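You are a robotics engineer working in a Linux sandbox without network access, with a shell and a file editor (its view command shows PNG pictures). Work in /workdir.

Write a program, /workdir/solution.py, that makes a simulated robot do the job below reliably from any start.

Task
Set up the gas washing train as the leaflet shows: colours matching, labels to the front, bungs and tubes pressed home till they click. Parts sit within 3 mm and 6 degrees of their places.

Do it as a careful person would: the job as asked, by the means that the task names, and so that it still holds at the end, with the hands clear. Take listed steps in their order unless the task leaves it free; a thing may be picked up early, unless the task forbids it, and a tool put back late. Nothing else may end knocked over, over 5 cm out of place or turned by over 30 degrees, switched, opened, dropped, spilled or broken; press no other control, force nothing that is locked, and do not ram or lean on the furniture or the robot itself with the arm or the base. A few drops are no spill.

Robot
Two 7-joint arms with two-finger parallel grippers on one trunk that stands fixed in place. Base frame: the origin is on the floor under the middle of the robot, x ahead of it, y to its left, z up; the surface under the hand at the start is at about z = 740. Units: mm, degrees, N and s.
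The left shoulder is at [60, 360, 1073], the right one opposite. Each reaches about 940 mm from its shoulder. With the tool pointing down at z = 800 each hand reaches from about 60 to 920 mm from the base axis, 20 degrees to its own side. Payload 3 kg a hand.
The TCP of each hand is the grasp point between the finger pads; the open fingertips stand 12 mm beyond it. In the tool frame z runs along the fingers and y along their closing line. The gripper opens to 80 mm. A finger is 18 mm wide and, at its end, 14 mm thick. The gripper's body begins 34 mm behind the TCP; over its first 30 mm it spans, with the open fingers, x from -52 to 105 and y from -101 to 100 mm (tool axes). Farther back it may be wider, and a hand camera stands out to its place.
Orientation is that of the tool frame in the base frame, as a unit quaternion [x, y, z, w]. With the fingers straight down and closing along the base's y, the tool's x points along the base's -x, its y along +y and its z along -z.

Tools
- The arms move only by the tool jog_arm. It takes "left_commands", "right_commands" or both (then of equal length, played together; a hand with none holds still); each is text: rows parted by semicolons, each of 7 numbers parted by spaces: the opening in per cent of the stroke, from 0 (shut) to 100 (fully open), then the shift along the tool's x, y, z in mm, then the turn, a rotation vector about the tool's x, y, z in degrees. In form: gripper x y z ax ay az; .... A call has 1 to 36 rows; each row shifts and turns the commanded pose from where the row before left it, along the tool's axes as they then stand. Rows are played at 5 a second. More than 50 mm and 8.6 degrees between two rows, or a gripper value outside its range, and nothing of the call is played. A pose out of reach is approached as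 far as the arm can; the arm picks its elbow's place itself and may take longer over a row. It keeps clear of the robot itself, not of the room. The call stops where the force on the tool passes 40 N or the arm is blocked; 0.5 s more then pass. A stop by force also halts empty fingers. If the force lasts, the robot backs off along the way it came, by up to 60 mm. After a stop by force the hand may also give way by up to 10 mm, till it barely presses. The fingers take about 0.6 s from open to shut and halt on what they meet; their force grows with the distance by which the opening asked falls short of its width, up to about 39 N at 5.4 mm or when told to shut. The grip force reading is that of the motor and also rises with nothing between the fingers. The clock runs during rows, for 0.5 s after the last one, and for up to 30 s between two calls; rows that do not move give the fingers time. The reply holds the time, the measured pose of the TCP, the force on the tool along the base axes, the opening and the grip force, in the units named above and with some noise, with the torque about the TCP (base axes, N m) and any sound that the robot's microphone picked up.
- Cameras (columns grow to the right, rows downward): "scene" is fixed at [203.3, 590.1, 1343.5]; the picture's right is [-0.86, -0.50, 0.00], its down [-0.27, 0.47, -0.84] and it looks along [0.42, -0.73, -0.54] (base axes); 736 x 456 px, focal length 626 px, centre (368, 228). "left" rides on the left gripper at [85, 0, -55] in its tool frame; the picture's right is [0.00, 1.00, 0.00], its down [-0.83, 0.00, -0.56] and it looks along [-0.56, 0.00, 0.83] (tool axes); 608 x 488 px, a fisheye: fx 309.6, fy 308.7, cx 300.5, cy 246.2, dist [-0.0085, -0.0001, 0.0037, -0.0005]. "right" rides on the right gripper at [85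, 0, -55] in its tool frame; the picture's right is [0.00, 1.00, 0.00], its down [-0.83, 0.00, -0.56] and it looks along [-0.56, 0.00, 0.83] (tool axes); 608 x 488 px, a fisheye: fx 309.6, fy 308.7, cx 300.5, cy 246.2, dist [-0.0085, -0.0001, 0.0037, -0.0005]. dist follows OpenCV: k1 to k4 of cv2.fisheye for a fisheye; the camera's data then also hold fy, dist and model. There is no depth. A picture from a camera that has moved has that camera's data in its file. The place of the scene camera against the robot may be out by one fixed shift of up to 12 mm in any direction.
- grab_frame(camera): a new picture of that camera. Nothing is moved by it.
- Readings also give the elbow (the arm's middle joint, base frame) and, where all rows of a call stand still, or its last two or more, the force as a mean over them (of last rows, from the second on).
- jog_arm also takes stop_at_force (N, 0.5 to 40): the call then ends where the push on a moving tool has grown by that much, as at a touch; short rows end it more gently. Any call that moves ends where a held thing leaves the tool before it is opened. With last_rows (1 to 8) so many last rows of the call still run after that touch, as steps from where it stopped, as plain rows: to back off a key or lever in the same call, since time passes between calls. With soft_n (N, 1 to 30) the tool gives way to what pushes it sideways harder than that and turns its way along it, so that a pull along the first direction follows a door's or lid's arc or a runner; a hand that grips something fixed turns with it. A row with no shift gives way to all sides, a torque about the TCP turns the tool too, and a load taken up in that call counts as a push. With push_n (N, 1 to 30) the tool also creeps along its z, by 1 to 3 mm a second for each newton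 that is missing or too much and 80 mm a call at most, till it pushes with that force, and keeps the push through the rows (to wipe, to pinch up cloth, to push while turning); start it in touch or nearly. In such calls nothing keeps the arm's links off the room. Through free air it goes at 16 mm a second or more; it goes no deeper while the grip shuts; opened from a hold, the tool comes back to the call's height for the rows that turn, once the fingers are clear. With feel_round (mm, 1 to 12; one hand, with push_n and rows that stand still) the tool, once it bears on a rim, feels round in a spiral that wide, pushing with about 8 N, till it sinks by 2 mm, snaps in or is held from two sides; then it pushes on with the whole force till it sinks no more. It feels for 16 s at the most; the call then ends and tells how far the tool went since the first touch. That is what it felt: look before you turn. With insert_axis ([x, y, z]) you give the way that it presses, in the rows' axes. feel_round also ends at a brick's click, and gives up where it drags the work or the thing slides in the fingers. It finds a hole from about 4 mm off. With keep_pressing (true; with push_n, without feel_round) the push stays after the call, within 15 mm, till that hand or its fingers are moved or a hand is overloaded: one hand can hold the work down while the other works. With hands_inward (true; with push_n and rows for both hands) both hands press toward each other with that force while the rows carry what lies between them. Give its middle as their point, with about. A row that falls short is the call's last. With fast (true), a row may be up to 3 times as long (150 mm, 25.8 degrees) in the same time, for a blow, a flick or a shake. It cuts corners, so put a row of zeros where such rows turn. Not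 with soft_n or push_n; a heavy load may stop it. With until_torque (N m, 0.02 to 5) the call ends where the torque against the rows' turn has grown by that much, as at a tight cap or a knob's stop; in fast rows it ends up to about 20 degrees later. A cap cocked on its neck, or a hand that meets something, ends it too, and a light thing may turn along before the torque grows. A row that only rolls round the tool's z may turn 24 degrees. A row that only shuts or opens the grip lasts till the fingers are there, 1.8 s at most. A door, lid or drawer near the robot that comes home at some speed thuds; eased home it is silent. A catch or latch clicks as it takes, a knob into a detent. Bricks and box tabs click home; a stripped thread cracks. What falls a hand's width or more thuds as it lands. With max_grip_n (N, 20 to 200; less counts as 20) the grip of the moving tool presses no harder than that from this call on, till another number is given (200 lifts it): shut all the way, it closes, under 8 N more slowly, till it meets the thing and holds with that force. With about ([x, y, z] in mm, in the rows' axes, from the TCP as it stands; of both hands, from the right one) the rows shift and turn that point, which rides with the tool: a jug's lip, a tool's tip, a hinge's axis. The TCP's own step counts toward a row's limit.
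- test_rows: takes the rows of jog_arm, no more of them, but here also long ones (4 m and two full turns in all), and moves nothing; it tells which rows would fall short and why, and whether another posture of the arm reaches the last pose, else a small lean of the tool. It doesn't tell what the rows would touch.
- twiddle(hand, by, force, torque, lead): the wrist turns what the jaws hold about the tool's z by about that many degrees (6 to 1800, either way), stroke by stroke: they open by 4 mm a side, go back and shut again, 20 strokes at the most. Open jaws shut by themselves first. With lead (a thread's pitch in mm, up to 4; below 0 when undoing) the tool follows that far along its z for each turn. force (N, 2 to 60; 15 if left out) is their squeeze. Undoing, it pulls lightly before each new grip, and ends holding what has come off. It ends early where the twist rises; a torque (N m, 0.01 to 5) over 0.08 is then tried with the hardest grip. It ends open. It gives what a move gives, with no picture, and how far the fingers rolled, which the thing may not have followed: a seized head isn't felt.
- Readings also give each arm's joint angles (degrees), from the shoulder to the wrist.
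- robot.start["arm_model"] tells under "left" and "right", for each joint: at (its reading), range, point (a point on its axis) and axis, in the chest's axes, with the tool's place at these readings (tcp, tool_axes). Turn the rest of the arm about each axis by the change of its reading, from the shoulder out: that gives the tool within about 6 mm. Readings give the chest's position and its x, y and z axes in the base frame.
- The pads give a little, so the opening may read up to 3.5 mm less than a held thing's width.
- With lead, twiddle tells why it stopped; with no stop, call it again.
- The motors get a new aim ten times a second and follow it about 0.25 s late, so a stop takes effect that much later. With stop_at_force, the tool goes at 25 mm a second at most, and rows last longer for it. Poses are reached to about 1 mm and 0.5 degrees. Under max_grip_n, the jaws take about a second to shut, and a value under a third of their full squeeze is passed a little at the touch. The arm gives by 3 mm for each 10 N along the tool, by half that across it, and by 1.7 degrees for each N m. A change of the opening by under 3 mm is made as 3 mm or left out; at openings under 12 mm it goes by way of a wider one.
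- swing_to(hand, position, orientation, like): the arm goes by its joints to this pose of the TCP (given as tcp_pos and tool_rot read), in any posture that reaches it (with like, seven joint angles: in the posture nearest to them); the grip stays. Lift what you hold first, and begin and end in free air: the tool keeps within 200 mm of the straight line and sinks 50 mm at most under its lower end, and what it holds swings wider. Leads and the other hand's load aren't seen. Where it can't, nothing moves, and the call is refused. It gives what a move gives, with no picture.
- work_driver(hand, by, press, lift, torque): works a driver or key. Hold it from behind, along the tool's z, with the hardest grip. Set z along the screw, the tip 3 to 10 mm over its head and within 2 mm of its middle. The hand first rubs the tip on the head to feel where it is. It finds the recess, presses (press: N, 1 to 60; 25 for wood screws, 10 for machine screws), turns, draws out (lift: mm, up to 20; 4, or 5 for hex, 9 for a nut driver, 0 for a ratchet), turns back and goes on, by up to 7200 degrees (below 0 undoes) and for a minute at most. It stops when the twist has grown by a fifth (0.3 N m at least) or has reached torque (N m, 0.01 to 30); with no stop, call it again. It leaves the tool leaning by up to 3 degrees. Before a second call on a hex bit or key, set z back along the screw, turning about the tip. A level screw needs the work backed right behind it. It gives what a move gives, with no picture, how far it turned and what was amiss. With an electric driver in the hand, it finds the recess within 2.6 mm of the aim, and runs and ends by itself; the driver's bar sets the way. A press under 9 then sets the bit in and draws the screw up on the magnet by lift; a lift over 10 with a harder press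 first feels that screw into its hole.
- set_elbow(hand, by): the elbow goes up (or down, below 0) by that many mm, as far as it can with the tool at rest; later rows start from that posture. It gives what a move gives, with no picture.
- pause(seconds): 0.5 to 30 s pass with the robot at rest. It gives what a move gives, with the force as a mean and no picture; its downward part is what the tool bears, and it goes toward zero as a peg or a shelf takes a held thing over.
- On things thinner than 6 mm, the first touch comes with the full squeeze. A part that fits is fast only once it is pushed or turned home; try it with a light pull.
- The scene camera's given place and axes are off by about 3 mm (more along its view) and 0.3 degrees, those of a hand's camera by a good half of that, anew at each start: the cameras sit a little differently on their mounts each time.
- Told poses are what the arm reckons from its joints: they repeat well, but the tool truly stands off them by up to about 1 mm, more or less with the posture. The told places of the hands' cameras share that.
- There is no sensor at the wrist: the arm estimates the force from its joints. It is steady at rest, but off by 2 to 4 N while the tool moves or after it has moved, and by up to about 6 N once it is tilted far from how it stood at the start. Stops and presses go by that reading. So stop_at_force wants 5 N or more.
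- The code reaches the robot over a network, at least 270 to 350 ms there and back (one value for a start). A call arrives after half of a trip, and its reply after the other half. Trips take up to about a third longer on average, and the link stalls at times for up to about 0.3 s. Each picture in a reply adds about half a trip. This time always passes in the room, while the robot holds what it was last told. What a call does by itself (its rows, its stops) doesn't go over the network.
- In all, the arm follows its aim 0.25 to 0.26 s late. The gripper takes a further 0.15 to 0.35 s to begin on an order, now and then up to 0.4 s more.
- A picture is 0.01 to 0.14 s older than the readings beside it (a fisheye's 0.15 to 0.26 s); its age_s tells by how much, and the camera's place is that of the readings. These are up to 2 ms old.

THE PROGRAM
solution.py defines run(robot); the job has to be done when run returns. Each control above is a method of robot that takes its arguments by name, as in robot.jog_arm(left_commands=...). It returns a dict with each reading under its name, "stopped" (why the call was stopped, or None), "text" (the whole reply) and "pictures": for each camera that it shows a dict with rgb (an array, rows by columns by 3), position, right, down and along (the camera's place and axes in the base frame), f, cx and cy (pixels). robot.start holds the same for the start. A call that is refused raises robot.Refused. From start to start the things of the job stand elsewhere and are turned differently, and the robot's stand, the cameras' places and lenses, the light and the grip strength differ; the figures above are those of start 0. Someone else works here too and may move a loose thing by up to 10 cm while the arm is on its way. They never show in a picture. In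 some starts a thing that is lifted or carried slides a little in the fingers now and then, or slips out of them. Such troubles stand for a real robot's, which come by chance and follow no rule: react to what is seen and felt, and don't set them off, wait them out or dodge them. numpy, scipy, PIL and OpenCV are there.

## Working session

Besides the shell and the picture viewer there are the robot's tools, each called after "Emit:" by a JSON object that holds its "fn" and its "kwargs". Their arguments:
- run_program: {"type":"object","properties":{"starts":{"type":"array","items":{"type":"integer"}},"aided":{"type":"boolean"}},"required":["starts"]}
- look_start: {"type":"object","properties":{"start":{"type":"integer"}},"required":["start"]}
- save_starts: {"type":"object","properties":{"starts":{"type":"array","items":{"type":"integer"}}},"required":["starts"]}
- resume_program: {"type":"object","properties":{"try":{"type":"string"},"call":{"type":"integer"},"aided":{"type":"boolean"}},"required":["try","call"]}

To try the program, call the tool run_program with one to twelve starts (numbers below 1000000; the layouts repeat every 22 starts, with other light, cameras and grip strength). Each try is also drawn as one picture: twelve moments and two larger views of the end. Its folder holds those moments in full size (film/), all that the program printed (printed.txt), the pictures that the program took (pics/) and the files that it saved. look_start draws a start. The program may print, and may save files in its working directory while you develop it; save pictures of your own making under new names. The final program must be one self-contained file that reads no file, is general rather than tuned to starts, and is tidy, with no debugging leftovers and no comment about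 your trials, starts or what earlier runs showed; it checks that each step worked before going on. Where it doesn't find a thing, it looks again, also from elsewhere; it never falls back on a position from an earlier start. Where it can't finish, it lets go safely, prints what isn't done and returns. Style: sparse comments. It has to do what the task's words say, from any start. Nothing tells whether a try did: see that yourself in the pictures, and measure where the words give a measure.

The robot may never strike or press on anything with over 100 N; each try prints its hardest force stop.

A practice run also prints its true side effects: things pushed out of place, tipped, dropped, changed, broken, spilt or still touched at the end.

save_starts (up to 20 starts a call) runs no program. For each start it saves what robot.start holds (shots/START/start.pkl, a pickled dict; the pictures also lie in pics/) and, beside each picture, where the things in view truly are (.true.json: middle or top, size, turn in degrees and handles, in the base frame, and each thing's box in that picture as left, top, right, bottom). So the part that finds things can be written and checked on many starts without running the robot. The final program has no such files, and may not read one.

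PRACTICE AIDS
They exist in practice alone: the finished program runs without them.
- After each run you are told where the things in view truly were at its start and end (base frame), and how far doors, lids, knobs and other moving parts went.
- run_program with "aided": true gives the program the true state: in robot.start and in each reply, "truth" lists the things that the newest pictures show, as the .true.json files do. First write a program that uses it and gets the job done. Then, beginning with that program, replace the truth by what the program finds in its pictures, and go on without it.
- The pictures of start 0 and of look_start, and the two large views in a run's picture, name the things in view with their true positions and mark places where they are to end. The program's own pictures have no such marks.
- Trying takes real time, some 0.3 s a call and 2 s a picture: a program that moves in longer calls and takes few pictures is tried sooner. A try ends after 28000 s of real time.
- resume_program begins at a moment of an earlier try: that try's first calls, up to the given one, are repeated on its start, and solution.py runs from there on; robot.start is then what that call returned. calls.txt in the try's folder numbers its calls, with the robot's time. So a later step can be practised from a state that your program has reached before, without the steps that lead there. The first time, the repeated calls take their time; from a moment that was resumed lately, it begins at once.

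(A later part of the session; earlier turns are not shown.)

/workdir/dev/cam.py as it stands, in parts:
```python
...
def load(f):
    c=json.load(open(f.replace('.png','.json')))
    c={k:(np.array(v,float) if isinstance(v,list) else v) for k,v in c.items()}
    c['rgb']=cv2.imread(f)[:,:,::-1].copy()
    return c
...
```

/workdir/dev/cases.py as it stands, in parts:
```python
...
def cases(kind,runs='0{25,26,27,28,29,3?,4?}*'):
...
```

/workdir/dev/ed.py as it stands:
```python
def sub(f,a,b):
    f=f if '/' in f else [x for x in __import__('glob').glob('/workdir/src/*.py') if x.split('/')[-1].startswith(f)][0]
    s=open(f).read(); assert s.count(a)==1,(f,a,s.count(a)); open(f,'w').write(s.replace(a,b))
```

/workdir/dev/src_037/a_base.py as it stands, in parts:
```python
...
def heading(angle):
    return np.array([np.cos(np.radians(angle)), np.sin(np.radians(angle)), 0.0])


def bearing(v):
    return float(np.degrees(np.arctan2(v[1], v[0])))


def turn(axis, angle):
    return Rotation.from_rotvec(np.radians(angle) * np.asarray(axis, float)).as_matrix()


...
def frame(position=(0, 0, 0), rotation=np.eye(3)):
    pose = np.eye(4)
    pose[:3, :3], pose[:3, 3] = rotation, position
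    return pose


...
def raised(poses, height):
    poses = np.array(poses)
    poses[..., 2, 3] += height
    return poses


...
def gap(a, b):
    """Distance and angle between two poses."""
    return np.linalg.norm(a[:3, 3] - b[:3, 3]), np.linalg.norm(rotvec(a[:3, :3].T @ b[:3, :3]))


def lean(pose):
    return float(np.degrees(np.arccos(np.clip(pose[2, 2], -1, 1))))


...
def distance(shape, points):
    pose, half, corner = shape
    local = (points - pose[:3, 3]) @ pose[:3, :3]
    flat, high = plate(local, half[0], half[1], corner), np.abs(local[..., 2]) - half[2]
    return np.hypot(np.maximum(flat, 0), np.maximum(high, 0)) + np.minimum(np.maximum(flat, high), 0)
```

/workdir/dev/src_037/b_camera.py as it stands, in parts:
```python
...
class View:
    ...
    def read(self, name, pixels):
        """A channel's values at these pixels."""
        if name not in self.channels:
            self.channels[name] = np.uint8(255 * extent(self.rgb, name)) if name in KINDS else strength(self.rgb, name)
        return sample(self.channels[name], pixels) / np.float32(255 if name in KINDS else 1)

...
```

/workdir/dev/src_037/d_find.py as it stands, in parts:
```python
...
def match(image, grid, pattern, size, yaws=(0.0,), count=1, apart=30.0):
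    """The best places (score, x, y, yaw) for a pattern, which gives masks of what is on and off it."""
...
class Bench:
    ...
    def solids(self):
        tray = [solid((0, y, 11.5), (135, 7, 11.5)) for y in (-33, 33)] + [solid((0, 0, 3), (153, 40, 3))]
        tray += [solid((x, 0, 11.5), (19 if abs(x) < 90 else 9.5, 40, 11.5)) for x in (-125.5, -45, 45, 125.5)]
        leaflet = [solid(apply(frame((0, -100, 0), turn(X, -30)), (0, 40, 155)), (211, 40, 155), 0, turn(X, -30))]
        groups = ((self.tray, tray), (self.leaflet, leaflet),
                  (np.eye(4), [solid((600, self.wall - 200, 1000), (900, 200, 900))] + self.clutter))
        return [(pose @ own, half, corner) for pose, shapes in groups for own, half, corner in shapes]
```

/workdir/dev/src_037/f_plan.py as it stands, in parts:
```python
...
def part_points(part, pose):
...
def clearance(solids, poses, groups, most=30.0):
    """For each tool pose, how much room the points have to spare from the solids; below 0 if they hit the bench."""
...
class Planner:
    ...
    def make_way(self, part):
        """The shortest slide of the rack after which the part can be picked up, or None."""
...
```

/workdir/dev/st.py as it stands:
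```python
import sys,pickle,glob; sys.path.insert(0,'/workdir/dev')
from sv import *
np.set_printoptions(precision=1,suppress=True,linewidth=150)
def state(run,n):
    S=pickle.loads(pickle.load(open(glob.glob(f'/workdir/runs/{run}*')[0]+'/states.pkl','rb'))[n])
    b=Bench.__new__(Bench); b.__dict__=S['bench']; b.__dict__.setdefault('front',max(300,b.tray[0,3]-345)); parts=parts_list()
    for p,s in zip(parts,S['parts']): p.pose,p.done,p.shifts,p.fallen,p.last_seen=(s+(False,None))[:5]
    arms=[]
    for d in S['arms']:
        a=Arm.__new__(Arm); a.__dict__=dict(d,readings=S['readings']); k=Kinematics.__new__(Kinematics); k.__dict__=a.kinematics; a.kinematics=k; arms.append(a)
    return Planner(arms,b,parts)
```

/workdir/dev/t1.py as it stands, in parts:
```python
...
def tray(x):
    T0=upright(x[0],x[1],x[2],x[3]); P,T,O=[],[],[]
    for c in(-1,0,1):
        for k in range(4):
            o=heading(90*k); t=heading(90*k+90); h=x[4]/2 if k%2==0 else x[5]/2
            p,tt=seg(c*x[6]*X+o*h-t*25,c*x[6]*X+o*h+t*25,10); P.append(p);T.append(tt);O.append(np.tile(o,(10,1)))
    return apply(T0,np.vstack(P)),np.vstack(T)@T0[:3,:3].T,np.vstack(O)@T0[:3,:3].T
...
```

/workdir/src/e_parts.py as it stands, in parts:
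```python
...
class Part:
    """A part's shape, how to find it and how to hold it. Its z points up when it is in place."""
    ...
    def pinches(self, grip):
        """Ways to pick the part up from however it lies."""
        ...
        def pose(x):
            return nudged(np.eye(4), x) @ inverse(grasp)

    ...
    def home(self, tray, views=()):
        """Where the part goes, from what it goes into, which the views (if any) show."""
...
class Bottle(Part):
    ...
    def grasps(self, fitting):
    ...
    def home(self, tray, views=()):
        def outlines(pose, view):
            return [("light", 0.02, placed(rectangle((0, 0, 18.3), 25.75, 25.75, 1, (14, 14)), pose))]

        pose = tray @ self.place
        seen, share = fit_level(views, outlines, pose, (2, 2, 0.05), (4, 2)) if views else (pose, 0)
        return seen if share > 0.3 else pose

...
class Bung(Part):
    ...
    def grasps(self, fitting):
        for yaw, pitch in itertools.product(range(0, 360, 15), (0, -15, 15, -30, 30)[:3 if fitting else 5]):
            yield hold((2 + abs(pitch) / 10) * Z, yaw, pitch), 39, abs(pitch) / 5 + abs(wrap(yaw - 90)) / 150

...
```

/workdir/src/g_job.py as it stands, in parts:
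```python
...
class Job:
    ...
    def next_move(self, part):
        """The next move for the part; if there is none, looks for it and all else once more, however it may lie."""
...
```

```bash
cd /workdir && Q=1 ./lg 039_start191 1 90 190 | grep -v "^[0-9]* jog l" | tail -48
```

```text
2 jog r  p[440.0,-350.1,1100.5] w80.0 F[-0.7,0.9,0.1] q[-4,-31,5,145,3,66,-1]  
18 swi l  p[467.5,200.3,989.5] w80.0 F[-0.5,-0.1,-0.1] q[18,-12,4,146,1,47,-34]  
24 jog r  p[480.4,-329.8,990.3] w80.0 F[-0.4,1.0,0.8] q[-5,-15,9,148,3,47,2]  
26 jog r  p[480.4,-88.9,990.4] w80.0 F[-1.8,-1.1,0.4] q[6,-2,26,134,1,48,32]  
28 jog r  p[659.8,-70.2,990.1] w80.0 F[0.1,0.3,0.5] q[8,26,21,96,-11,60,32]  
30 jog r  p[660.7,-329.3,990.4] w80.0 F[-0.9,1.8,0.3] q[-11,14,14,113,-4,53,6]  
32 jog r  p[790.5,-290.3,990.5] w80.0 F[-1.2,0.3,1.5] q[-12,41,26,74,-17,69,-66]  
34 jog r  p[780.1,-110.3,990.1] w80.0 F[0.1,0.6,1.7] q[0,50,33,61,-26,75,-101]  
35 swi r  p[779.6,-110.1,989.7] w80.0 F[-0.3,1.9,-0.4] q[18,46,1,62,-1,72,-110]  
37 jog r  p[600.0,-330.2,989.7] w80.0 F[-0.1,1.3,0.2] q[6,4,-3,126,0,49,-122]  
39 jog r  p[364.7,-100.2,990.2] w80.0 F[-0.6,-0.5,-0.1] q[14,-21,27,152,12,48,31]  
40 swi r  p[364.4,-100.0,990.5] w80.0 F[-1.6,0.3,1.4] q[37,-19,4,152,1,47,39]  
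42 jog r  p[385.0,-213.9,989.8] w80.0 F[-0.9,1.1,1.5] q[29,-28,-5,159,-3,48,26]  
43 swi r  p[385.2,-213.8,989.6] w80.0 F[-1.1,1.2,1.2] q[24,-27,0,159,0,48,24]  
44 jog r  p[399.7,-289.4,990.1] w80.0 F[-1.2,1.5,0.6] q[18,-30,-7,161,-4,49,15]  
45 swi r  p[399.9,-289.8,990.0] w80.0 F[-1.5,1.9,0.4] q[12,-30,-1,161,-1,49,12]  
47 jog r  p[439.9,-350.7,1100.0] w80.0 F[-1.8,2.0,-1.1] q[8,-31,-6,145,-4,66,4]  
#47 search rbo. bbo. ybo. rbu. bbu. ybu. bli. yli. tfu. dtu.
#47 === MOVE red bottle left fit 0.00 tool [310.2 -157.1 797.0 y154.7 l180.0] to [585.0 99.8 803.0 y-179.8 l180.0] cpu19
49 swi l  p[326.0,-122.6,872.0] w80.0 F[-0.4,-1.5,-1.2] q[57,18,4,127,-2,35,38]  
#52 refit red bottle 2 [309.4 -157.1 740.0 y-114.9 l0.0] 0.76 0.96 
#56 refit red bottle 3 [309.4 -157.1 740.0 y-115.1 l0.0] 0.73 0.74 
#65 held red bottle 2 [0.0,-0.0,-0.1,0.1,0.0,-0.1] tip [0.1,-0.1,-0.1] 1.00
#65 home red bottle [584.7 99.7 746.0 y-89.8 l0.0] vs tray [-0.3,-0.1]
#67 held red bottle 1 [0.0,0.0,0.0,-0.0,0.0,0.0] tip [0.0,0.0,0.0] 1.00
#70 lower 13.74
#71 feel ['the left tool went since the first touch: [0.9,0.4,-13.6]']
#72 lower 0.34
#74 Traceback (most recent call last):
```

```bash
cd /workdir && export OMP_NUM_THREADS=1 OPENBLAS_NUM_THREADS=1 && cat > dev/t84.py <<'EOF'
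from st import *
import time,re
runs={}
for d in sorted(glob.glob('/workdir/runs/03[345]_start*')):
    if os.path.exists(d+'/states.pkl'): runs[int(d.split('start')[1])%22]=d.split('/')[-1]
rng=np.random.default_rng(int(sys.argv[1]))
T=time.time()
for L in sorted(runs)[int(sys.argv[1])::2]:
    S=pickle.load(open(f'/workdir/runs/{runs[L]}/states.pkl','rb')); P=state(runs[L],min(S)); n=0;bad=0
    true_front=P.bench.tray[0,3]-345
    for k,part in enumerate(P.parts[:6]):
        if part.pose is None: continue
        p0=part.pose; so=P.solids(None,part); cases=[]
        for a in np.arange(0,360,20)+rng.uniform(0,20):
            q=frame(p0[:3,3]+rng.uniform(80,100)*heading(a),turn(Z,rng.uniform(-15,15))@p0[:3,:3])
            c=clearance(so,[raised(q,1)],part_points(part,np.eye(4)),60)[0]
            pts=np.vstack(part_points(part,q))[:,:3]; c=min(distance(s,pts).min() for s in so)
            if c<8 or q[0,3]<true_front+35: continue
            odd=max(420-q[0,3],q[0,3]-850,abs(q[1,3])-380,45-c)
            if odd>0: cases.append((odd*rng.uniform(.5,1),c,q))
        for _,c,q in sorted(cases,key=lambda x:-x[0])[:2]:
            part.pose=q; m=P.next_move(part); n+=1
            if not m:
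                m=P.make_way(part); bad+=1
                print('  NONE',L,part.name,q[:2,3],'gap',round(c),'way' if m else 'STUCK',flush=True)
        part.pose,part.done=part.home(P.bench.tray),True
    print(L,n,bad,round(time.time()-T),flush=True)
EOF
cd dev && (timeout 560 python3 t84.py 0 > /tmp/a.txt 2>&1 & timeout 560 python3 t84.py 1 > /tmp/b.txt 2>&1; wait); cat /tmp/a.txt /tmp/b.txt
```

```text
0 12 0 51
  NONE 2 blue bung [ 913.5 -152.2] gap 32 STUCK
2 12 1 165
4 10 0 205
6 12 0 267
  NONE 8 red bung [666.  101.2] gap 19 STUCK
8 12 1 364
10 12 0 406
12 12 0 451
14 12 0 493
16 12 0 538
  NONE 1 red bottle [867.9  50.4] gap 16 STUCK
  NONE 1 yellow bung [726.3 -53. ] gap 9 STUCK
1 12 2 234
3 12 0 297
5 12 0 353
7 12 0 403
9 12 0 442
11 12 0 483
13 12 0 535
```

```bash
cd /workdir && export OMP_NUM_THREADS=1 OPENBLAS_NUM_THREADS=1 && cat > dev/t85.py <<'EOF'
from st import *
import re
for d in sorted(glob.glob('/workdir/runs/0[23]*_start*')):
    if not os.path.exists(d+'/states.pkl'): continue
    L=open(d+'/log.txt').read().split('\n'); run=d.split('/')[-1]
    if any('DROP' in l for l in L): continue
    S=sorted(pickle.load(open(d+'/states.pkl','rb')))
    for l in L:
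        m=re.match(r"#(\d+) !!! TROUBLE the (.*) isn't where it was",l)
        if not m: continue
        n=int(m[1])
        try:
            A=state(run,max(s for s in S if s<=n)); B=state(run,min(s for s in S if s>n))
        except Exception as e: continue
        a=[p for p in A.parts if p.name==m[2]][0]; b=[p for p in B.parts if p.name==m[2]][0]
        if a.pose is None or b.pose is None or a.fallen: continue
        pts=np.vstack(part_points(b,b.pose))[:,:3]
        c=min(distance(s,pts).min() for s in B.solids(None,b))
        print(run,m[2],a.pose[:2,3],b.pose[:2,3],'moved',round(gap(a.pose,b.pose)[0]),'gap',round(c),'F'*b.fallen)
EOF
cd dev && python3 t85.py
```

```text
020_start48 thistle funnel [696.1 -87.6] [696.5 -87.7] moved 1 gap 30 
022_start45 thistle funnel [726.2  61.4] [726.1  61.4] moved 0 gap 15 
022_start46 blue link tube [678.  40.] [676.  40.] moved 2 gap -9 
022_start46 blue link tube [676.  40.] [678.  40.] moved 2 gap -7 
022_start46 blue link tube [678.  40.] [678.  40.] moved 0 gap -7 
022_start46 blue link tube [678.  40.] [678.  40.] moved 0 gap -7 
022_start46 blue link tube [678.  40.] [676.  40.] moved 2 gap -9 
022_start49 thistle funnel [733.5 151.7] [733.5 151.7] moved 0 gap 5 
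023_start53 red bottle [ 764.  -317.3] [ 713.5 -289.7] moved 58 gap 33 
023_start53 yellow link tube [684. -48.] [684. -48.] moved 0 gap -4 
023_start53 yellow link tube [684. -48.] [684. -48.] moved 0 gap -4 
023_start53 yellow link tube [684. -48.] [680. -54.] moved 7 gap -5 
023_start53 yellow link tube [680. -54.] [686. -50.] moved 7 gap -6 
023_start53 yellow link tube [686. -50.] [684. -48.] moved 3 gap -4 
023_start53 yellow link tube [684. -48.] [686. -50.] moved 3 gap -6 
023_start53 yellow link tube [686. -50.] [684. -48.] moved 3 gap -4 
023_start53 yellow link tube [684. -48.] [684. -48.] moved 0 gap -4 
023_start53 yellow link tube [684. -48.] [684. -48.] moved 0 gap -4 
023_start55 blue link tube [600. -10.] [598. -10.] moved 2 gap -6 
023_start55 blue link tube [598. -10.] [600. -10.] moved 2 gap -6 
023_start55 blue link tube [600. -10.] [600. -10.] moved 0 gap -6 
023_start55 blue link tube [600. -10.] [600. -10.] moved 0 gap -6 
023_start55 blue link tube [600. -10.] [600. -10.] moved 0 gap -6 
023_start55 yellow link tube [582. -96.] [582. -96.] moved 0 gap -2 
023_start55 yellow link tube [582. -96.] [582. -96.] moved 0 gap -2 
023_start55 yellow link tube [582. -96.] [582. -96.] moved 0 gap -2 
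023_start55 yellow link tube [582. -96.] [582. -98.] moved 2 gap -2 
023_start55 yellow link tube [582. -98.] [582. -98.] moved 0 gap -2 
023_start55 blue link tube [606.  -8.] [604.  -8.] moved 2 gap -6 
023_start55 blue link tube [604.  -8.] [604.  -8.] moved 0 gap -6 
023_start55 blue link tube [604.  -8.] [604.  -8.] moved 0 gap -6 
023_start55 blue link tube [604.  -8.] [604.  -8.] moved 0 gap -6 
023_start55 blue link tube [604.  -8.] [604.  -8.] moved 0 gap -6 
023_start55 blue link tube [604.  -8.] [604.  -8.] moved 0 gap -6 
023_start55 yellow link tube [582. -96.] [582. -96.] moved 0 gap -2 
023_start55 yellow link tube [582. -96.] [582. -96.] moved 0 gap -2 
023_start55 yellow link tube [582. -96.] [582. -98.] moved 2 gap -2 
023_start55 yellow link tube [582. -98.] [582. -96.] moved 2 gap -2 
023_start55 yellow link tube [582. -96.] [582. -98.] moved 2 gap -2 
023_start56 red bottle [ 574.4 -290.5] [ 510.1 -262.5] moved 70 gap 49 
023_start57 yellow bottle [480.4  56.8] [499.3 139.6] moved 85 gap 10 
024_start61 yellow bottle [468.5 149.4] [396.9 103.6] moved 85 gap 165 
024_start65 blue link tube [628.  58.] [628.  60.] moved 2 gap -6 
024_start65 blue link tube [628.  60.] [628.  60.] moved 0 gap -6 
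024_start65 blue link tube [628.  60.] [634.  56.] moved 7 gap -8 
024_start65 blue link tube [634.  56.] [628.  60.] moved 7 gap -6 
024_start65 blue link tube [628.  60.] [628.  62.] moved 2 gap -6 
028_start114 red bottle [476.  31.] [492.4  98.2] moved 69 gap 21 
028_start117 red bung [382.5 122.5] [452.3  60.8] moved 93 gap 74 
028_start117 drying tube [734.6 155.5] [880.1 -16.2] moved 236 gap 4 F
028_start118 blue bung [ 570.4 -186.8] [ 510.3 -201.5] moved 62 gap 49 
029_start126 red bung [450. -90.] [412.9 -30.7] moved 70 gap 164 
030_start143 yellow bottle [667.  -62.6] [ 658.8 -125.2] moved 63 gap 5 
033_start152 thistle funnel [753.  -30.8] [753.2 -30.4] moved 0 gap -2 
033_start152 thistle funnel [753.2 -30.4] [753.  -30.4] moved 0 gap -2 
033_start152 thistle funnel [753.  -30.4] [752.5 -30.5] moved 3 gap 5 
033_start152 thistle funnel [752.5 -30.5] [752.3 -30.5] moved 0 gap 6 
033_start152 thistle funnel [752.3 -30.5] [752.5 -30.6] moved 3 gap -2 
033_start152 thistle funnel [752.5 -30.6] [752.5 -30.4] moved 3 gap 6 
033_start152 thistle funnel [752.5 -30.4] [752.5 -30.3] moved 0 gap 6 
033_start152 thistle funnel [752.5 -30.3] [752.8 -30.7] moved 1 gap 6 
033_start152 thistle funnel [752.8 -30.7] [753.6 -30.6] moved 4 gap -2 
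033_start152 thistle funnel [753.6 -30.6] [753.1 -30.5] moved 1 gap -2 
033_start152 thistle funnel [753.1 -30.5] [753.6 -30.3] moved 1 gap -2 
033_start152 thistle funnel [753.6 -30.3] [752.6 -30.6] moved 1 gap -2 
033_start152 thistle funnel [752.6 -30.6] [753.2 -30.5] moved 1 gap -2 
033_start152 thistle funnel [753.2 -30.5] [753.4 -30.3] moved 0 gap -2 
033_start152 thistle funnel [753.4 -30.3] [752.4 -30.3] moved 3 gap 6 
033_start152 thistle funnel [752.4 -30.3] [752.5 -30.5] moved 1 gap 7 
033_start152 thistle funnel [752.5 -30.5] [752.3 -30.5] moved 1 gap 8 
033_start152 thistle funnel [752.3 -30.5] [753.  -30.6] moved 5 gap -2 
033_start152 thistle funnel [753.  -30.6] [752.8 -30.4] moved 0 gap -2 
034_start162 red bung [564.9 289.6] [617.1 307.5] moved 55 gap 91 
034_start163 blue bung [ 630.5 -264.4] [ 580.1 -326.1] moved 80 gap 192 
034_start165 blue bung [ 683.4 -242.5] [ 769.5 -267.2] moved 90 gap 69 
034_start174 thistle funnel [753.1 -28.9] [752.9 -28.8] moved 0 gap -2 
035_start171 red bung [615.8 282.9] [555.8 203.5] moved 99 gap 20 
035_start172 blue bung [ 763.4 -170. ] [ 732.7 -127.4] moved 53 gap 21 
```

```bash
cd /workdir && export OMP_NUM_THREADS=1 OPENBLAS_NUM_THREADS=1 && cat > dev/t86.py <<'EOF'
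from st import *
import time
runs={}
for d in sorted(glob.glob('/workdir/runs/03[345]_start*')):
    if os.path.exists(d+'/states.pkl'): runs[int(d.split('start')[1])%22]=d.split('/')[-1]
for L,k,xy in [(2,4,(913.5,-152.2)),(8,3,(666,101.2)),(1,0,(867.9,50.4)),(1,5,(726.3,-53))][int(sys.argv[1])::2]:
    S=pickle.load(open(f'/workdir/runs/{runs[L]}/states.pkl','rb')); P=state(runs[L],min(S))
    for p in P.parts[:k]: p.pose,p.done=p.home(P.bench.tray),True
    part=P.parts[k]; part.pose=frame((*xy,part.pose[2,3]),part.pose[:3,:3])
    print(L,part.name,xy,'tray',P.bench.tray[:2,3],'rack',P.bench.rack[:2,3],round(bearing(P.bench.rack[:,0])),'leaflet',P.bench.leaflet[:2,3])
    gt=part.grasp_table
    def table(fitting,part=part):
        rows=list(part.grasps(fitting))
        if not fitting: rows+=[row for grip in part.grips for row in part.pinches(grip)]
        return [np.array(c) for c in zip(*rows)]
    part.grasp_table=table
    T=time.time(); m=P.next_move(part); print('  pinch',m and (m.part.name,m.cost,lean(m.part.pose@m.grasp)),round(time.time()-T),flush=True)
    if not m: m=P.make_way(part); print('  way',m and (m.part.name,(m.goal-m.part.pose)[:2,3]),round(time.time()-T),flush=True)
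    if not m:
        part.fallen=True; m=P.next_move(part); print('  fallen',m and (m.part.name,m.cost,lean(m.part.pose@m.grasp)),round(time.time()-T),flush=True)
EOF
cd dev && (timeout 560 python3 t86.py 0 > /tmp/a.txt 2>&1 & timeout 560 python3 t86.py 1 > /tmp/b.txt 2>&1; wait); cat /tmp/a.txt /tmp/b.txt
```

```text
2 blue bung (913.5, -152.2) tray [684.5  60.4] rack [881.4  68.1] -82 leaflet [1080.   90.]
  pinch ('blue bung', np.float64(5.903432265137924), 137.38438521021044) 5
1 red bottle (867.9, 50.4) tray [634.4   9.5] rack [785.2   8.5] -90 leaflet [1035.   96.]
  pinch ('red bottle', np.float64(5.7961909731224885), 159.0) 6
8 red bung (666, 101.2) tray [583.5   9.3] rack [733.7   7.3] -90 leaflet [981. -18.]
  pinch None 4
  way None 51
  fallen None 54
1 yellow bung (726.3, -53) tray [634.4   9.5] rack [785.2   8.5] -90 leaflet [1035.   96.]
  pinch None 3
  way None 83
  fallen ('yellow bung', np.float64(8.247075115070498), 163.91523842395023) 89
```

```bash
cd /workdir && PYTHONPATH=dev python3 - <<'EOF'
from ed import sub
sub('g', "(self.planner.next_move(part) or self.planner.make_way(part))", "(self.planner.next_move(part) or self.planner.last_resort(part))")
sub('f', '''    def early_move(self, part):''', '''    def last_resort(self, part):
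        """A move for a part that is hemmed in: a pinch at any slant, as if it had fallen, or a slide of the rack."""
        part.fallen |= not isinstance(part, Tube)
        return self.next_move(part) or self.make_way(part)

    def early_move(self, part):''')
EOF
cat > dev/force.py <<'EOF'

_nm=Planner.next_move
def _nm2(s,p):
    if p.name in('red bottle','red bung') and not p.fallen and not p.shifts: return None
    return _nm(s,p)
Planner.next_move=_nm2
_gt=Part.grasp_table
def _gt2(p,fitting):
    g,w,c=_gt(p,fitting)
    if p.fallen and not fitting and not p.shifts and not isinstance(p,Tube):
        t=p.pose@g
        ok=(t[:,2,2]>-0.78) if isinstance(p,Bung) else (t[:,2,2]>-0.94)&(np.abs(t[:,2,1])>0.1)
        return [g[ok],w[ok],c[ok]]
    return [g,w,c]
Part.grasp_table=_gt2
class _Stop(Exception): pass
_co=Job.carry_out
def _co2(j,m):
    _co(j,m)
    if j.parts[3].done: raise _Stop()
Job.carry_out=_co2
Planner.early_move=lambda s,p: None
EOF
./build dev/hook.py dev/force.py; awk 'length>120' src/*.py
```

```text
2468 solution.py
```

Emit:
{"fn": "run_program", "kwargs": {"starts": [2,1]}}

```text
start 2: the program ran to its end; ended at 778 s after 388 calls; force stops 0; side effects: none; picture: runs/040_start2/film.png
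truly, at the start (base frame, mm): generator bottle middle [631.0, -322.0, 782.0], turned -86.0 degrees; wash bottle middle [590.0, 190.0, 782.0], turned 116.0 degrees; trap bottle middle [486.0, 261.0, 782.0], turned 113.0 degrees; red bung middle [758.0, 284.0, 753.0], turned -32.0 degrees; blue bung middle [820.0, -174.0, 753.0], turned 6.0 degrees; yellow bung middle [658.0, -168.0, 753.0], turned 157.0 degrees; blue link tube middle [873.0, 128.0, 805.0], turned -82.0 degrees; yellow link tube middle [895.0, -39.0, 805.0], turned -82.0 degrees; thistle funnel middle [642.0, 12.0, 766.0], turned -42.0 degrees; drying tube middle [862.0, 208.0, 848.0], turned -82.0 degrees
truly, at the end (base frame, mm): generator bottle middle [685.0, 150.0, 788.0], turned -90.0 degrees; wash bottle middle [685.0, 60.0, 788.0], turned -90.0 degrees; trap bottle middle [685.0, -30.0, 788.0], turned -89.0 degrees; red bung middle [685.0, 150.0, 831.0], turned -90.0 degrees; blue bung middle [820.0, -174.0, 753.0], turned 6.0 degrees; yellow bung middle [658.0, -168.0, 753.0], turned 157.0 degrees; blue link tube middle [873.0, 128.0, 805.0], turned -82.0 degrees; yellow link tube middle [895.0, -39.0, 805.0], turned -82.0 degrees; thistle funnel middle [487.0, 72.0, 749.0], turned 0.0 degrees; drying tube middle [862.0, 208.0, 848.0], turned -82.0 degrees; tubing rack middle [881.0, 64.0, 783.0], turned -82.0 degrees; sodium ball middle [699.0, 500.0, 763.0], turned -90.0 degrees; chloride ball middle [761.0, 500.0, 772.0], turned -90.0 degrees; leaflet middle [1076.0, 91.0, 873.0], turned -88.0 degrees; thumb nut middle [860.0, 496.0, 755.0], turned 90.0 degrees; chloride ball middle [699.0, 560.0, 772.0], turned -90.0 degrees
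Can't go on: _Stop()

start 1: the program ran to its end; ended at 777 s after 382 calls; force stops 0; side effects: none; picture: runs/040_start1/film.png
truly, at the start (base frame, mm): generator bottle middle [867.0, -29.0, 782.0], turned 123.0 degrees; wash bottle middle [566.0, 236.0, 782.0], turned -50.0 degrees; trap bottle middle [544.0, 57.0, 782.0], turned -120.0 degrees; red bung middle [577.0, 152.0, 753.0], turned -57.0 degrees; blue bung middle [597.0, -188.0, 753.0], turned 21.0 degrees; yellow bung middle [707.0, -135.0, 753.0], turned -150.0 degrees; blue link tube middle [785.0, 75.0, 805.0], turned -90.0 degrees; yellow link tube middle [785.0, -94.0, 805.0], turned -90.0 degrees; thistle funnel middle [728.0, 61.0, 749.0], turned -9.0 degrees; drying tube middle [785.0, 155.0, 848.0], turned -90.0 degrees; tubing rack middle [785.0, 10.0, 783.0], turned -90.0 degrees; sodium ball middle [649.0, 450.0, 763.0], turned -90.0 degrees
truly, at the end (base frame, mm): generator bottle middle [635.0, 100.0, 788.0], turned -90.0 degrees; wash bottle middle [634.0, 10.0, 788.0], turned -90.0 degrees; trap bottle middle [635.0, -79.0, 788.0], turned -90.0 degrees; red bung middle [635.0, 100.0, 831.0], turned -90.0 degrees; blue bung middle [597.0, -188.0, 753.0], turned 21.0 degrees; yellow bung middle [707.0, -135.0, 753.0], turned -150.0 degrees; blue link tube middle [785.0, 75.0, 805.0], turned -90.0 degrees; yellow link tube middle [785.0, -94.0, 805.0], turned -90.0 degrees; thistle funnel middle [728.0, 61.0, 749.0], turned -9.0 degrees; drying tube middle [785.0, 155.0, 848.0], turned -90.0 degrees; tubing rack middle [785.0, 10.0, 783.0], turned -90.0 degrees; sodium ball middle [649.0, 450.0, 763.0], turned -90.0 degrees; chloride ball middle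 [711.0, 450.0, 772.0], turned -90.0 degrees; leaflet middle [1026.0, 94.0, 873.0], turned -89.0 degrees; thumb nut middle [810.0, 446.0, 755.0], turned 90.0 degrees; chloride ball middle [649.0, 510.0, 772.0], turned -90.0 degrees
Can't go on: _Stop()
```

```bash
cd /workdir && grep -h "MOVE" runs/040_start*/log.txt | grep "red b" | cut -c1-150; ./build && awk 'length>120' solution.py; grep -c -E "pickle|_Stop|Proxy" solution.py; diff dev/final_036.py solution.py; cp solution.py dev/final_041.py; md5sum solution.py
```

```text
#86 === MOVE red bottle right aside 7.53 tool [867.8 -29.8 820.0 y4.4 l157.6] to [450.0 -170.0 820.0 y179.9 l157.6] cpu69
#157 === MOVE red bottle left fit 0.09 tool [449.2 -173.5 797.0 y-150.6 l180.0] to [634.1 100.3 803.0 y-179.9 l180.0] cpu96
#280 === MOVE red bung right aside 7.21 tool [571.8 155.0 758.9 y-30.0 l138.0] to [454.8 -167.7 758.9 y-154.0 l138.0] cpu127
#284 === MOVE red bung right aside 7.22 tool [573.3 154.4 758.9 y-30.0 l138.0] to [455.1 -168.2 758.9 y-160.7 l138.0] cpu131
#349 === MOVE red bung left fit 1.47 tool [451.2 -169.2 768.0 y99.9 l180.0] to [633.3 100.8 846.0 y-179.9 l180.0] cpu148
#86 === MOVE red bottle right aside 5.13 tool [631.1 -322.0 820.0 y-18.1 l157.6] to [463.0 -90.0 820.0 y8.0 l157.6] cpu59
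#148 === MOVE red bottle left fit 0.00 tool [461.7 -93.9 797.0 y-148.0 l180.0] to [684.6 149.4 803.0 y-179.8 l180.0] cpu80
#295 === MOVE red bung left aside 6.60 tool [760.7 287.1 758.9 y-120.0 l138.0] to [651.4 350.1 758.9 y-179.1 l138.0] cpu113
#299 === MOVE red bung left aside 6.60 tool [760.3 288.2 758.9 y-120.0 l138.0] to [651.3 349.1 758.9 y169.9 l138.0] cpu115
#358 === MOVE red bung left fit 1.47 tool [646.2 349.9 768.0 y167.5 l180.0] to [684.6 149.2 846.0 y-179.8 l180.0] cpu131
2339 solution.py
0
756c756
<         return floor_grid(np.arange(330, 1000, step), np.arange(-520, 480, step), z)
---
>         return floor_grid(np.arange(270, 1000, step), np.arange(-556, 540, step), z)
1798a1799,1803
>     def last_resort(self, part):
>         """A move for a part that is hemmed in: a pinch at any slant, as if it had fallen, or a slide of the rack."""
>         part.fallen |= not isinstance(part, Tube)
>         return self.next_move(part) or self.make_way(part)
> 
1852c1857,1858
< SURVEY = ((480, 330, 0), (480, 90, 0), (660, 70, 0), (660, 330, 0), (790, 290, -80), (780, 110, -130), (600, 330, -125))
---
> SURVEY = ((480, 330, 0), (480, 90, 0), (660, 70, 0), (660, 330, 0), (790, 290, -80), (780, 110, -130), (600, 330, -125),
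>           (365, 100, 0), (400, 290, 0))
2290c2296
<             move = part.pose is not None and (self.planner.next_move(part) or self.planner.make_way(part))
---
>             move = part.pose is not None and (self.planner.next_move(part) or self.planner.last_resort(part))
0d7925840758286c14f6a7530fae198d  solution.py
```

Emit:
{"fn": "run_program", "kwargs": {"starts": [193,194,195,196,197,213,198,199]}}

```text
start 193: the program ran to its end; ended at 1270 s after 589 calls; force stops 0; side effects: none; picture: runs/041_start193/film.png
truly, at the start (base frame, mm): generator bottle middle [508.0, -17.0, 782.0], turned -12.0 degrees; wash bottle middle [684.0, 412.0, 782.0], turned 34.0 degrees; trap bottle middle [469.0, 150.0, 782.0], turned -107.0 degrees; red bung middle [615.0, 282.0, 753.0], turned -153.0 degrees; blue bung middle [748.0, -160.0, 753.0], turned -122.0 degrees; yellow bung middle [612.0, -134.0, 753.0], turned -111.0 degrees; blue link tube middle [785.0, 125.0, 805.0], turned -90.0 degrees; yellow link tube middle [785.0, -44.0, 805.0], turned -90.0 degrees; thistle funnel middle [859.0, 87.0, 752.0], turned -133.0 degrees; drying tube middle [785.0, 205.0, 848.0], turned -90.0 degrees; sodium ball middle [649.0, 500.0, 763.0], turned -90.0 degrees; chloride ball middle [711.0, 500.0, 772.0], turned -90.0 degrees; chloride ball middle [649.0, 560.0, 772.0], turned -90.0 degrees; tubing rack middle [785.0, 60.0, 783.0], turned -90.0 degrees; peg board middle [680.0, 560.0, 751.0], turned -90.0 degrees; sodium ball middle [711.0, 560.0, 763.0], turned -90.0 degrees
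truly, at the end (base frame, mm): generator bottle middle [636.0, 151.0, 788.0], turned -90.0 degrees; wash bottle middle [636.0, 60.0, 788.0], turned -90.0 degrees; trap bottle middle [635.0, -30.0, 788.0], turned -91.0 degrees; red bung middle [636.0, 151.0, 831.0], turned -90.0 degrees; blue bung middle [636.0, 60.0, 831.0], turned -91.0 degrees; yellow bung middle [635.0, -30.0, 831.0], turned -91.0 degrees; blue link tube middle [636.0, 100.0, 823.0], turned -90.0 degrees; yellow link tube middle [635.0, 9.0, 823.0], turned -91.0 degrees; thistle funnel middle [636.0, 151.0, 844.0], turned 18.0 degrees; drying tube middle [635.0, -41.0, 866.0], turned -135.0 degrees; sodium ball middle [649.0, 500.0, 763.0], turned -90.0 degrees; chloride ball middle [649.0, 560.0, 772.0], turned -90.0 degrees
the blue bottle slid in the fingers: looking again.
the red bung isn't where it was: looking again.

start 194: the program ran to its end; ended at 800 s after 405 calls; force stops 0; side effects: none; picture: runs/041_start194/film.png
truly, at the start (base frame, mm): generator bottle middle [454.0, 34.0, 782.0], turned 77.0 degrees; wash bottle middle [676.0, 385.0, 782.0], turned -97.0 degrees; trap bottle middle [552.0, 288.0, 782.0], turned -83.0 degrees; red bung middle [623.0, 274.0, 753.0], turned -66.0 degrees; blue bung middle [765.0, -169.0, 753.0], turned -67.0 degrees; yellow bung middle [567.0, -186.0, 753.0], turned 160.0 degrees; blue link tube middle [757.0, 148.0, 805.0], turned -91.0 degrees; yellow link tube middle [754.0, -21.0, 805.0], turned -91.0 degrees; thistle funnel middle [589.0, 306.0, 750.0], turned 4.0 degrees; drying tube middle [759.0, 228.0, 848.0], turned -91.0 degrees; sodium ball middle [599.0, 500.0, 763.0], turned -90.0 degrees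; chloride ball middle [661.0, 500.0, 772.0], turned -90.0 degrees; chloride ball middle [599.0, 560.0, 772.0], turned -90.0 degrees; tubing rack middle [756.0, 83.0, 783.0], turned -91.0 degrees
truly, at the end (base frame, mm): generator bottle middle [585.0, 151.0, 788.0], turned -90.0 degrees; wash bottle middle [586.0, 61.0, 788.0], turned -90.0 degrees; trap bottle middle [585.0, -30.0, 788.0], turned -89.0 degrees; red bung middle [585.0, 151.0, 831.0], turned -90.0 degrees; blue bung middle [586.0, 61.0, 831.0], turned -90.0 degrees; yellow bung middle [585.0, -30.0, 831.0], turned -90.0 degrees; blue link tube middle [585.0, 100.0, 823.0], turned -89.0 degrees; yellow link tube middle [586.0, 10.0, 823.0], turned -90.0 degrees; thistle funnel middle [585.0, 151.0, 844.0], turned -37.0 degrees; drying tube middle [585.0, -41.0, 866.0], turned -59.0 degrees; sodium ball middle [599.0, 500.0, 763.0], turned -90.0 degrees; chloride ball middle [599.0, 560.0, 772.0], turned -90.0 degrees; chloride ball middle [661.0, 500.0, 772.0], turned -90.0 degrees

start 195: the program ran to its end; ended at 984 s after 481 calls; force stops 0; side effects: none; picture: runs/041_start195/film.png
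truly, at the start (base frame, mm): generator bottle middle [506.0, -388.0, 782.0], turned 110.0 degrees; wash bottle middle [762.0, 166.0, 782.0], turned -89.0 degrees; trap bottle middle [675.0, 38.0, 782.0], turned 78.0 degrees; red bung middle [676.0, 145.0, 753.0], turned -41.0 degrees; blue bung middle [635.0, -263.0, 753.0], turned 26.0 degrees; yellow bung middle [546.0, -216.0, 753.0], turned -36.0 degrees; blue link tube middle [763.0, -6.0, 805.0], turned -93.0 degrees; yellow link tube middle [756.0, -175.0, 805.0], turned -93.0 degrees; thistle funnel middle [428.0, -37.0, 749.0], turned 20.0 degrees; drying tube middle [767.0, 75.0, 848.0], turned -93.0 degrees; sodium ball middle [599.0, 520.0, 763.0], turned -90.0 degrees; chloride ball middle [599.0, 460.0, 772.0], turned -90.0 degrees; lattice stand middle [615.0, 660.0, 809.0], turned -90.0 degrees; chloride ball middle [661.0, 520.0, 772.0], turned -90.0 degrees; sodium ball middle [599.0, 400.0, 763.0], turned -90.0 degrees; peg board middle [630.0, 460.0, 751.0], turned -90.0 degrees
truly, at the end (base frame, mm): generator bottle middle [586.0, 51.0, 788.0], turned -90.0 degrees; wash bottle middle [586.0, -39.0, 788.0], turned -90.0 degrees; trap bottle middle [586.0, -130.0, 788.0], turned -90.0 degrees; red bung middle [586.0, 51.0, 831.0], turned -90.0 degrees; blue bung middle [586.0, -39.0, 831.0], turned -90.0 degrees; yellow bung middle [586.0, -130.0, 831.0], turned -90.0 degrees; blue link tube middle [586.0, 0.0, 823.0], turned -90.0 degrees; yellow link tube middle [586.0, -90.0, 823.0], turned -90.0 degrees; thistle funnel middle [586.0, 51.0, 844.0], turned -15.0 degrees; drying tube middle [585.0, -141.0, 866.0], turned 151.0 degrees; sodium ball middle [599.0, 400.0, 763.0],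 turned -90.0 degrees; chloride ball middle [599.0, 460.0, 772.0], turned -90.0 degrees; chloride ball middle [661.0, 400.0, 772.0], turned -90.0 degrees; sodium ball middle [599.0, 520.0, 763.0], turned -90.0 degrees; peg board middle [630.0, 460.0, 751.0], turned -90.0 degrees; sodium ball middle [661.0, 460.0, 763.0], turned -90.0 degrees
the red bottle slid in the fingers: looking again.

start 196: the program ran to its end; ended at 860 s after 431 calls; force stops 0; side effects: none; picture: runs/041_start196/film.png
truly, at the start (base frame, mm): generator bottle middle [546.0, 5.0, 782.0], turned -78.0 degrees; wash bottle middle [767.0, 367.0, 782.0], turned -82.0 degrees; trap bottle middle [876.0, 212.0, 782.0], turned 19.0 degrees; red bung middle [625.0, 308.0, 753.0], turned -176.0 degrees; blue bung middle [695.0, -268.0, 753.0], turned 148.0 degrees; yellow bung middle [667.0, -176.0, 753.0], turned -113.0 degrees; blue link tube middle [785.0, 125.0, 805.0], turned -90.0 degrees; yellow link tube middle [785.0, -44.0, 805.0], turned -90.0 degrees; thistle funnel middle [753.0, -29.0, 752.0], turned 39.0 degrees; drying tube middle [785.0, 205.0, 848.0], turned -90.0 degrees; tubing rack middle [785.0, 60.0, 783.0], turned -90.0 degrees; sodium ball middle [649.0, 500.0, 763.0], turned -90.0 degrees; chloride ball middle [711.0, 500.0, 772.0], turned -90.0 degrees; chloride ball middle [649.0, 560.0, 772.0], turned -90.0 degrees; thumb nut middle [810.0, 496.0, 755.0], turned 90.0 degrees; sodium ball middle [711.0, 560.0, 763.0], turned -90.0 degrees
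truly, at the end (base frame, mm): generator bottle middle [636.0, 151.0, 788.0], turned -90.0 degrees; wash bottle middle [636.0, 61.0, 788.0], turned -90.0 degrees; trap bottle middle [635.0, -29.0, 788.0], turned -90.0 degrees; red bung middle [636.0, 151.0, 831.0], turned -89.0 degrees; blue bung middle [636.0, 61.0, 831.0], turned -90.0 degrees; yellow bung middle [635.0, -29.0, 831.0], turned -90.0 degrees; blue link tube middle [636.0, 100.0, 823.0], turned -90.0 degrees; yellow link tube middle [636.0, 10.0, 823.0], turned -90.0 degrees; thistle funnel middle [636.0, 151.0, 844.0], turned -15.0 degrees; drying tube middle [635.0, -40.0, 866.0], turned -105.0 degrees; sodium ball middle [649.0, 500.0, 763.0], turned -90.0 degrees; chloride ball middle [649.0, 560.0, 772.0], turned -90.0 degrees

start 197: the program ran to its end; ended at 967 s after 472 calls; force stops 0; side effects: none; picture: runs/041_start197/film.png
truly, at the start (base frame, mm): generator bottle middle [561.0, 53.0, 782.0], turned 127.0 degrees; wash bottle middle [723.0, 353.0, 782.0], turned 10.0 degrees; trap bottle middle [577.0, 379.0, 782.0], turned 169.0 degrees; red bung middle [708.0, 280.0, 753.0], turned -79.0 degrees; blue bung middle [787.0, -226.0, 753.0], turned 25.0 degrees; yellow bung middle [620.0, -138.0, 753.0], turned 173.0 degrees; blue link tube middle [794.0, 142.0, 805.0], turned -90.0 degrees; yellow link tube middle [794.0, -27.0, 805.0], turned -90.0 degrees; thistle funnel middle [777.0, -315.0, 749.0], turned -61.0 degrees; drying tube middle [794.0, 222.0, 848.0], turned -90.0 degrees; tubing rack middle [794.0, 77.0, 783.0], turned -90.0 degrees; sodium ball middle [649.0, 500.0, 763.0], turned -90.0 degrees; chloride ball middle [711.0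, 500.0, 772.0], turned -90.0 degrees; chloride ball middle [649.0, 560.0, 772.0], turned -90.0 degrees; thumb nut middle [810.0, 496.0, 755.0], turned 90.0 degrees; sodium ball middle [711.0, 560.0, 763.0], turned -90.0 degrees
truly, at the end (base frame, mm): generator bottle middle [635.0, 150.0, 788.0], turned -90.0 degrees; wash bottle middle [636.0, 61.0, 788.0], turned -90.0 degrees; trap bottle middle [636.0, -29.0, 788.0], turned -90.0 degrees; red bung middle [635.0, 150.0, 831.0], turned -91.0 degrees; blue bung middle [636.0, 61.0, 831.0], turned -90.0 degrees; yellow bung middle [636.0, -29.0, 831.0], turned -92.0 degrees; blue link tube middle [635.0, 100.0, 823.0], turned -89.0 degrees; yellow link tube middle [636.0, 10.0, 823.0], turned -90.0 degrees; thistle funnel middle [635.0, 150.0, 844.0], turned -14.0 degrees; drying tube middle [635.0, -40.0, 866.0], turned -59.0 degrees; sodium ball middle [649.0, 500.0, 763.0], turned -90.0 degrees; chloride ball middle [649.0, 560.0, 772.0], turned -90.0 degrees
the blue bung isn't where it was: looking again.

start 213: the program ran to its end; ended at 875 s after 425 calls; force stops 0; side effects: none; picture: runs/041_start213/film.png
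truly, at the start (base frame, mm): generator bottle middle [398.0, -197.0, 782.0], turned -121.0 degrees; wash bottle middle [680.0, 331.0, 782.0], turned -162.0 degrees; trap bottle middle [740.0, 257.0, 782.0], turned 97.0 degrees; red bung middle [609.0, 258.0, 753.0], turned -65.0 degrees; blue bung middle [609.0, -247.0, 753.0], turned -68.0 degrees; yellow bung middle [526.0, -174.0, 753.0], turned 32.0 degrees; blue link tube middle [735.0, 74.0, 805.0], turned -90.0 degrees; yellow link tube middle [735.0, -95.0, 805.0], turned -90.0 degrees; thistle funnel middle [732.0, -268.0, 750.0], turned -29.0 degrees; drying tube middle [735.0, 155.0, 848.0], turned -90.0 degrees; sodium ball middle [599.0, 450.0, 763.0], turned -90.0 degrees; chloride ball middle [661.0, 450.0, 772.0], turned -90.0 degrees; chloride ball middle [599.0, 510.0, 772.0], turned -90.0 degrees; tubing rack middle [735.0, 10.0, 783.0], turned -90.0 degrees; thumb nut middle [760.0, 446.0, 755.0], turned 90.0 degrees; sodium ball middle [661.0, 510.0, 763.0], turned -90.0 degrees
truly, at the end (base frame, mm): generator bottle middle [585.0, 100.0, 788.0], turned -90.0 degrees; wash bottle middle [586.0, 11.0, 788.0], turned -90.0 degrees; trap bottle middle [586.0, -80.0, 788.0], turned -91.0 degrees; red bung middle [585.0, 100.0, 831.0], turned -91.0 degrees; blue bung middle [586.0, 11.0, 831.0], turned -89.0 degrees; yellow bung middle [586.0, -80.0, 831.0], turned -89.0 degrees; blue link tube middle [585.0, 50.0, 823.0], turned -89.0 degrees; yellow link tube middle [585.0, -40.0, 823.0], turned -90.0 degrees; thistle funnel middle [585.0, 100.0, 844.0], turned -64.0 degrees; drying tube middle [586.0, -91.0, 866.0], turned -90.0 degrees; sodium ball middle [599.0, 450.0, 763.0],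 turned -90.0 degrees; chloride ball middle [599.0, 510.0, 772.0], turned -90.0 degrees; chloride ball middle [661.0, 450.0, 772.0], turned -90.0 degrees; peg board middle [630.0, 510.0, 751.0], turned -90.0 degrees; sodium ball middle [599.0, 570.0, 763.0], turned -90.0 degrees; sodium ball middle [661.0, 510.0, 763.0], turned -90.0 degrees

start 198: the program ran to its end; ended at 816 s after 393 calls; force stops 0; side effects: none; picture: runs/041_start198/film.png
truly, at the start (base frame, mm): generator bottle middle [520.0, -145.0, 782.0], turned -72.0 degrees; wash bottle middle [611.0, 217.0, 782.0], turned -13.0 degrees; trap bottle middle [497.0, -13.0, 782.0], turned -168.0 degrees; red bung middle [769.0, 159.0, 753.0], turned -75.0 degrees; blue bung middle [623.0, -328.0, 753.0], turned -177.0 degrees; yellow bung middle [741.0, -180.0, 753.0], turned -166.0 degrees; blue link tube middle [823.0, 4.0, 805.0], turned -92.0 degrees; yellow link tube middle [817.0, -165.0, 805.0], turned -92.0 degrees; thistle funnel middle [610.0, 106.0, 751.0], turned -161.0 degrees; drying tube middle [825.0, 84.0, 848.0], turned -92.0 degrees; sodium ball middle [649.0, 400.0, 763.0], turned -90.0 degrees; chloride ball middle [711.0, 400.0, 772.0], turned -90.0 degrees; chloride ball middle [649.0, 460.0, 772.0], turned -90.0 degrees
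truly, at the end (base frame, mm): generator bottle middle [635.0, 50.0, 788.0], turned -90.0 degrees; wash bottle middle [635.0, -40.0, 788.0], turned -90.0 degrees; trap bottle middle [636.0, -130.0, 788.0], turned -90.0 degrees; red bung middle [635.0, 50.0, 831.0], turned -90.0 degrees; blue bung middle [635.0, -40.0, 831.0], turned -89.0 degrees; yellow bung middle [636.0, -130.0, 831.0], turned -90.0 degrees; blue link tube middle [635.0, 0.0, 823.0], turned -90.0 degrees; yellow link tube middle [636.0, -90.0, 823.0], turned -90.0 degrees; thistle funnel middle [635.0, 50.0, 844.0], turned 10.0 degrees; drying tube middle [636.0, -141.0, 866.0], turned -120.0 degrees; sodium ball middle [649.0, 400.0, 763.0], turned -90.0 degrees; chloride ball middle [649.0, 460.0, 772.0], turned -90.0 degrees; chloride ball middle [711.0, 400.0, 772.0], turned -90.0 degrees; sodium ball middle [649.0, 520.0, 763.0], turned -90.0 degrees; peg board middle [680.0, 460.0, 751.0], turned -90.0 degrees; sodium ball middle [711.0, 460.0, 763.0], turned -90.0 degrees

start 199: the program ran to its end; ended at 880 s after 429 calls; force stops 0; side effects: none; picture: runs/041_start199/film.png
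truly, at the start (base frame, mm): generator bottle middle [867.0, -29.0, 782.0], turned 123.0 degrees; wash bottle middle [566.0, 236.0, 782.0], turned -50.0 degrees; trap bottle middle [544.0, 57.0, 782.0], turned -120.0 degrees; red bung middle [577.0, 152.0, 753.0], turned -57.0 degrees; blue bung middle [597.0, -188.0, 753.0], turned 21.0 degrees; yellow bung middle [707.0, -135.0, 753.0], turned -150.0 degrees; blue link tube middle [785.0, 75.0, 805.0], turned -90.0 degrees; yellow link tube middle [785.0, -94.0, 805.0], turned -90.0 degrees; thistle funnel middle [728.0, 61.0, 749.0], turned -9.0 degrees; drying tube middle [785.0, 155.0, 848.0], turned -90.0 degrees; sodium ball middle [649.0, 450.0, 763.0], turned -90.0 degrees; chloride ball middle [711.0, 450.0, 772.0], turned -90.0 degrees; chloride ball middle [649.0, 510.0, 772.0], turned -90.0 degrees; sodium ball middle [711.0, 510.0, 763.0], turned -90.0 degrees; peg board middle [680.0, 510.0, 751.0], turned -90.0 degrees; thumb nut middle [810.0, 446.0, 755.0], turned 90.0 degrees
truly, at the end (base frame, mm): generator bottle middle [635.0, 101.0, 788.0], turned -90.0 degrees; wash bottle middle [635.0, 11.0, 788.0], turned -90.0 degrees; trap bottle middle [636.0, -79.0, 788.0], turned -90.0 degrees; red bung middle [635.0, 101.0, 831.0], turned -90.0 degrees; blue bung middle [635.0, 11.0, 831.0], turned -90.0 degrees; yellow bung middle [636.0, -79.0, 831.0], turned -91.0 degrees; blue link tube middle [635.0, 50.0, 823.0], turned -90.0 degrees; yellow link tube middle [635.0, -40.0, 823.0], turned -90.0 degrees; thistle funnel middle [635.0, 101.0, 844.0], turned -11.0 degrees; drying tube middle [636.0, -90.0, 866.0], turned -150.0 degrees; sodium ball middle [649.0, 450.0, 763.0], turned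 -90.0 degrees; chloride ball middle [649.0, 510.0, 772.0], turned -90.0 degrees; chloride ball middle [711.0, 450.0, 772.0], turned -90.0 degrees
```

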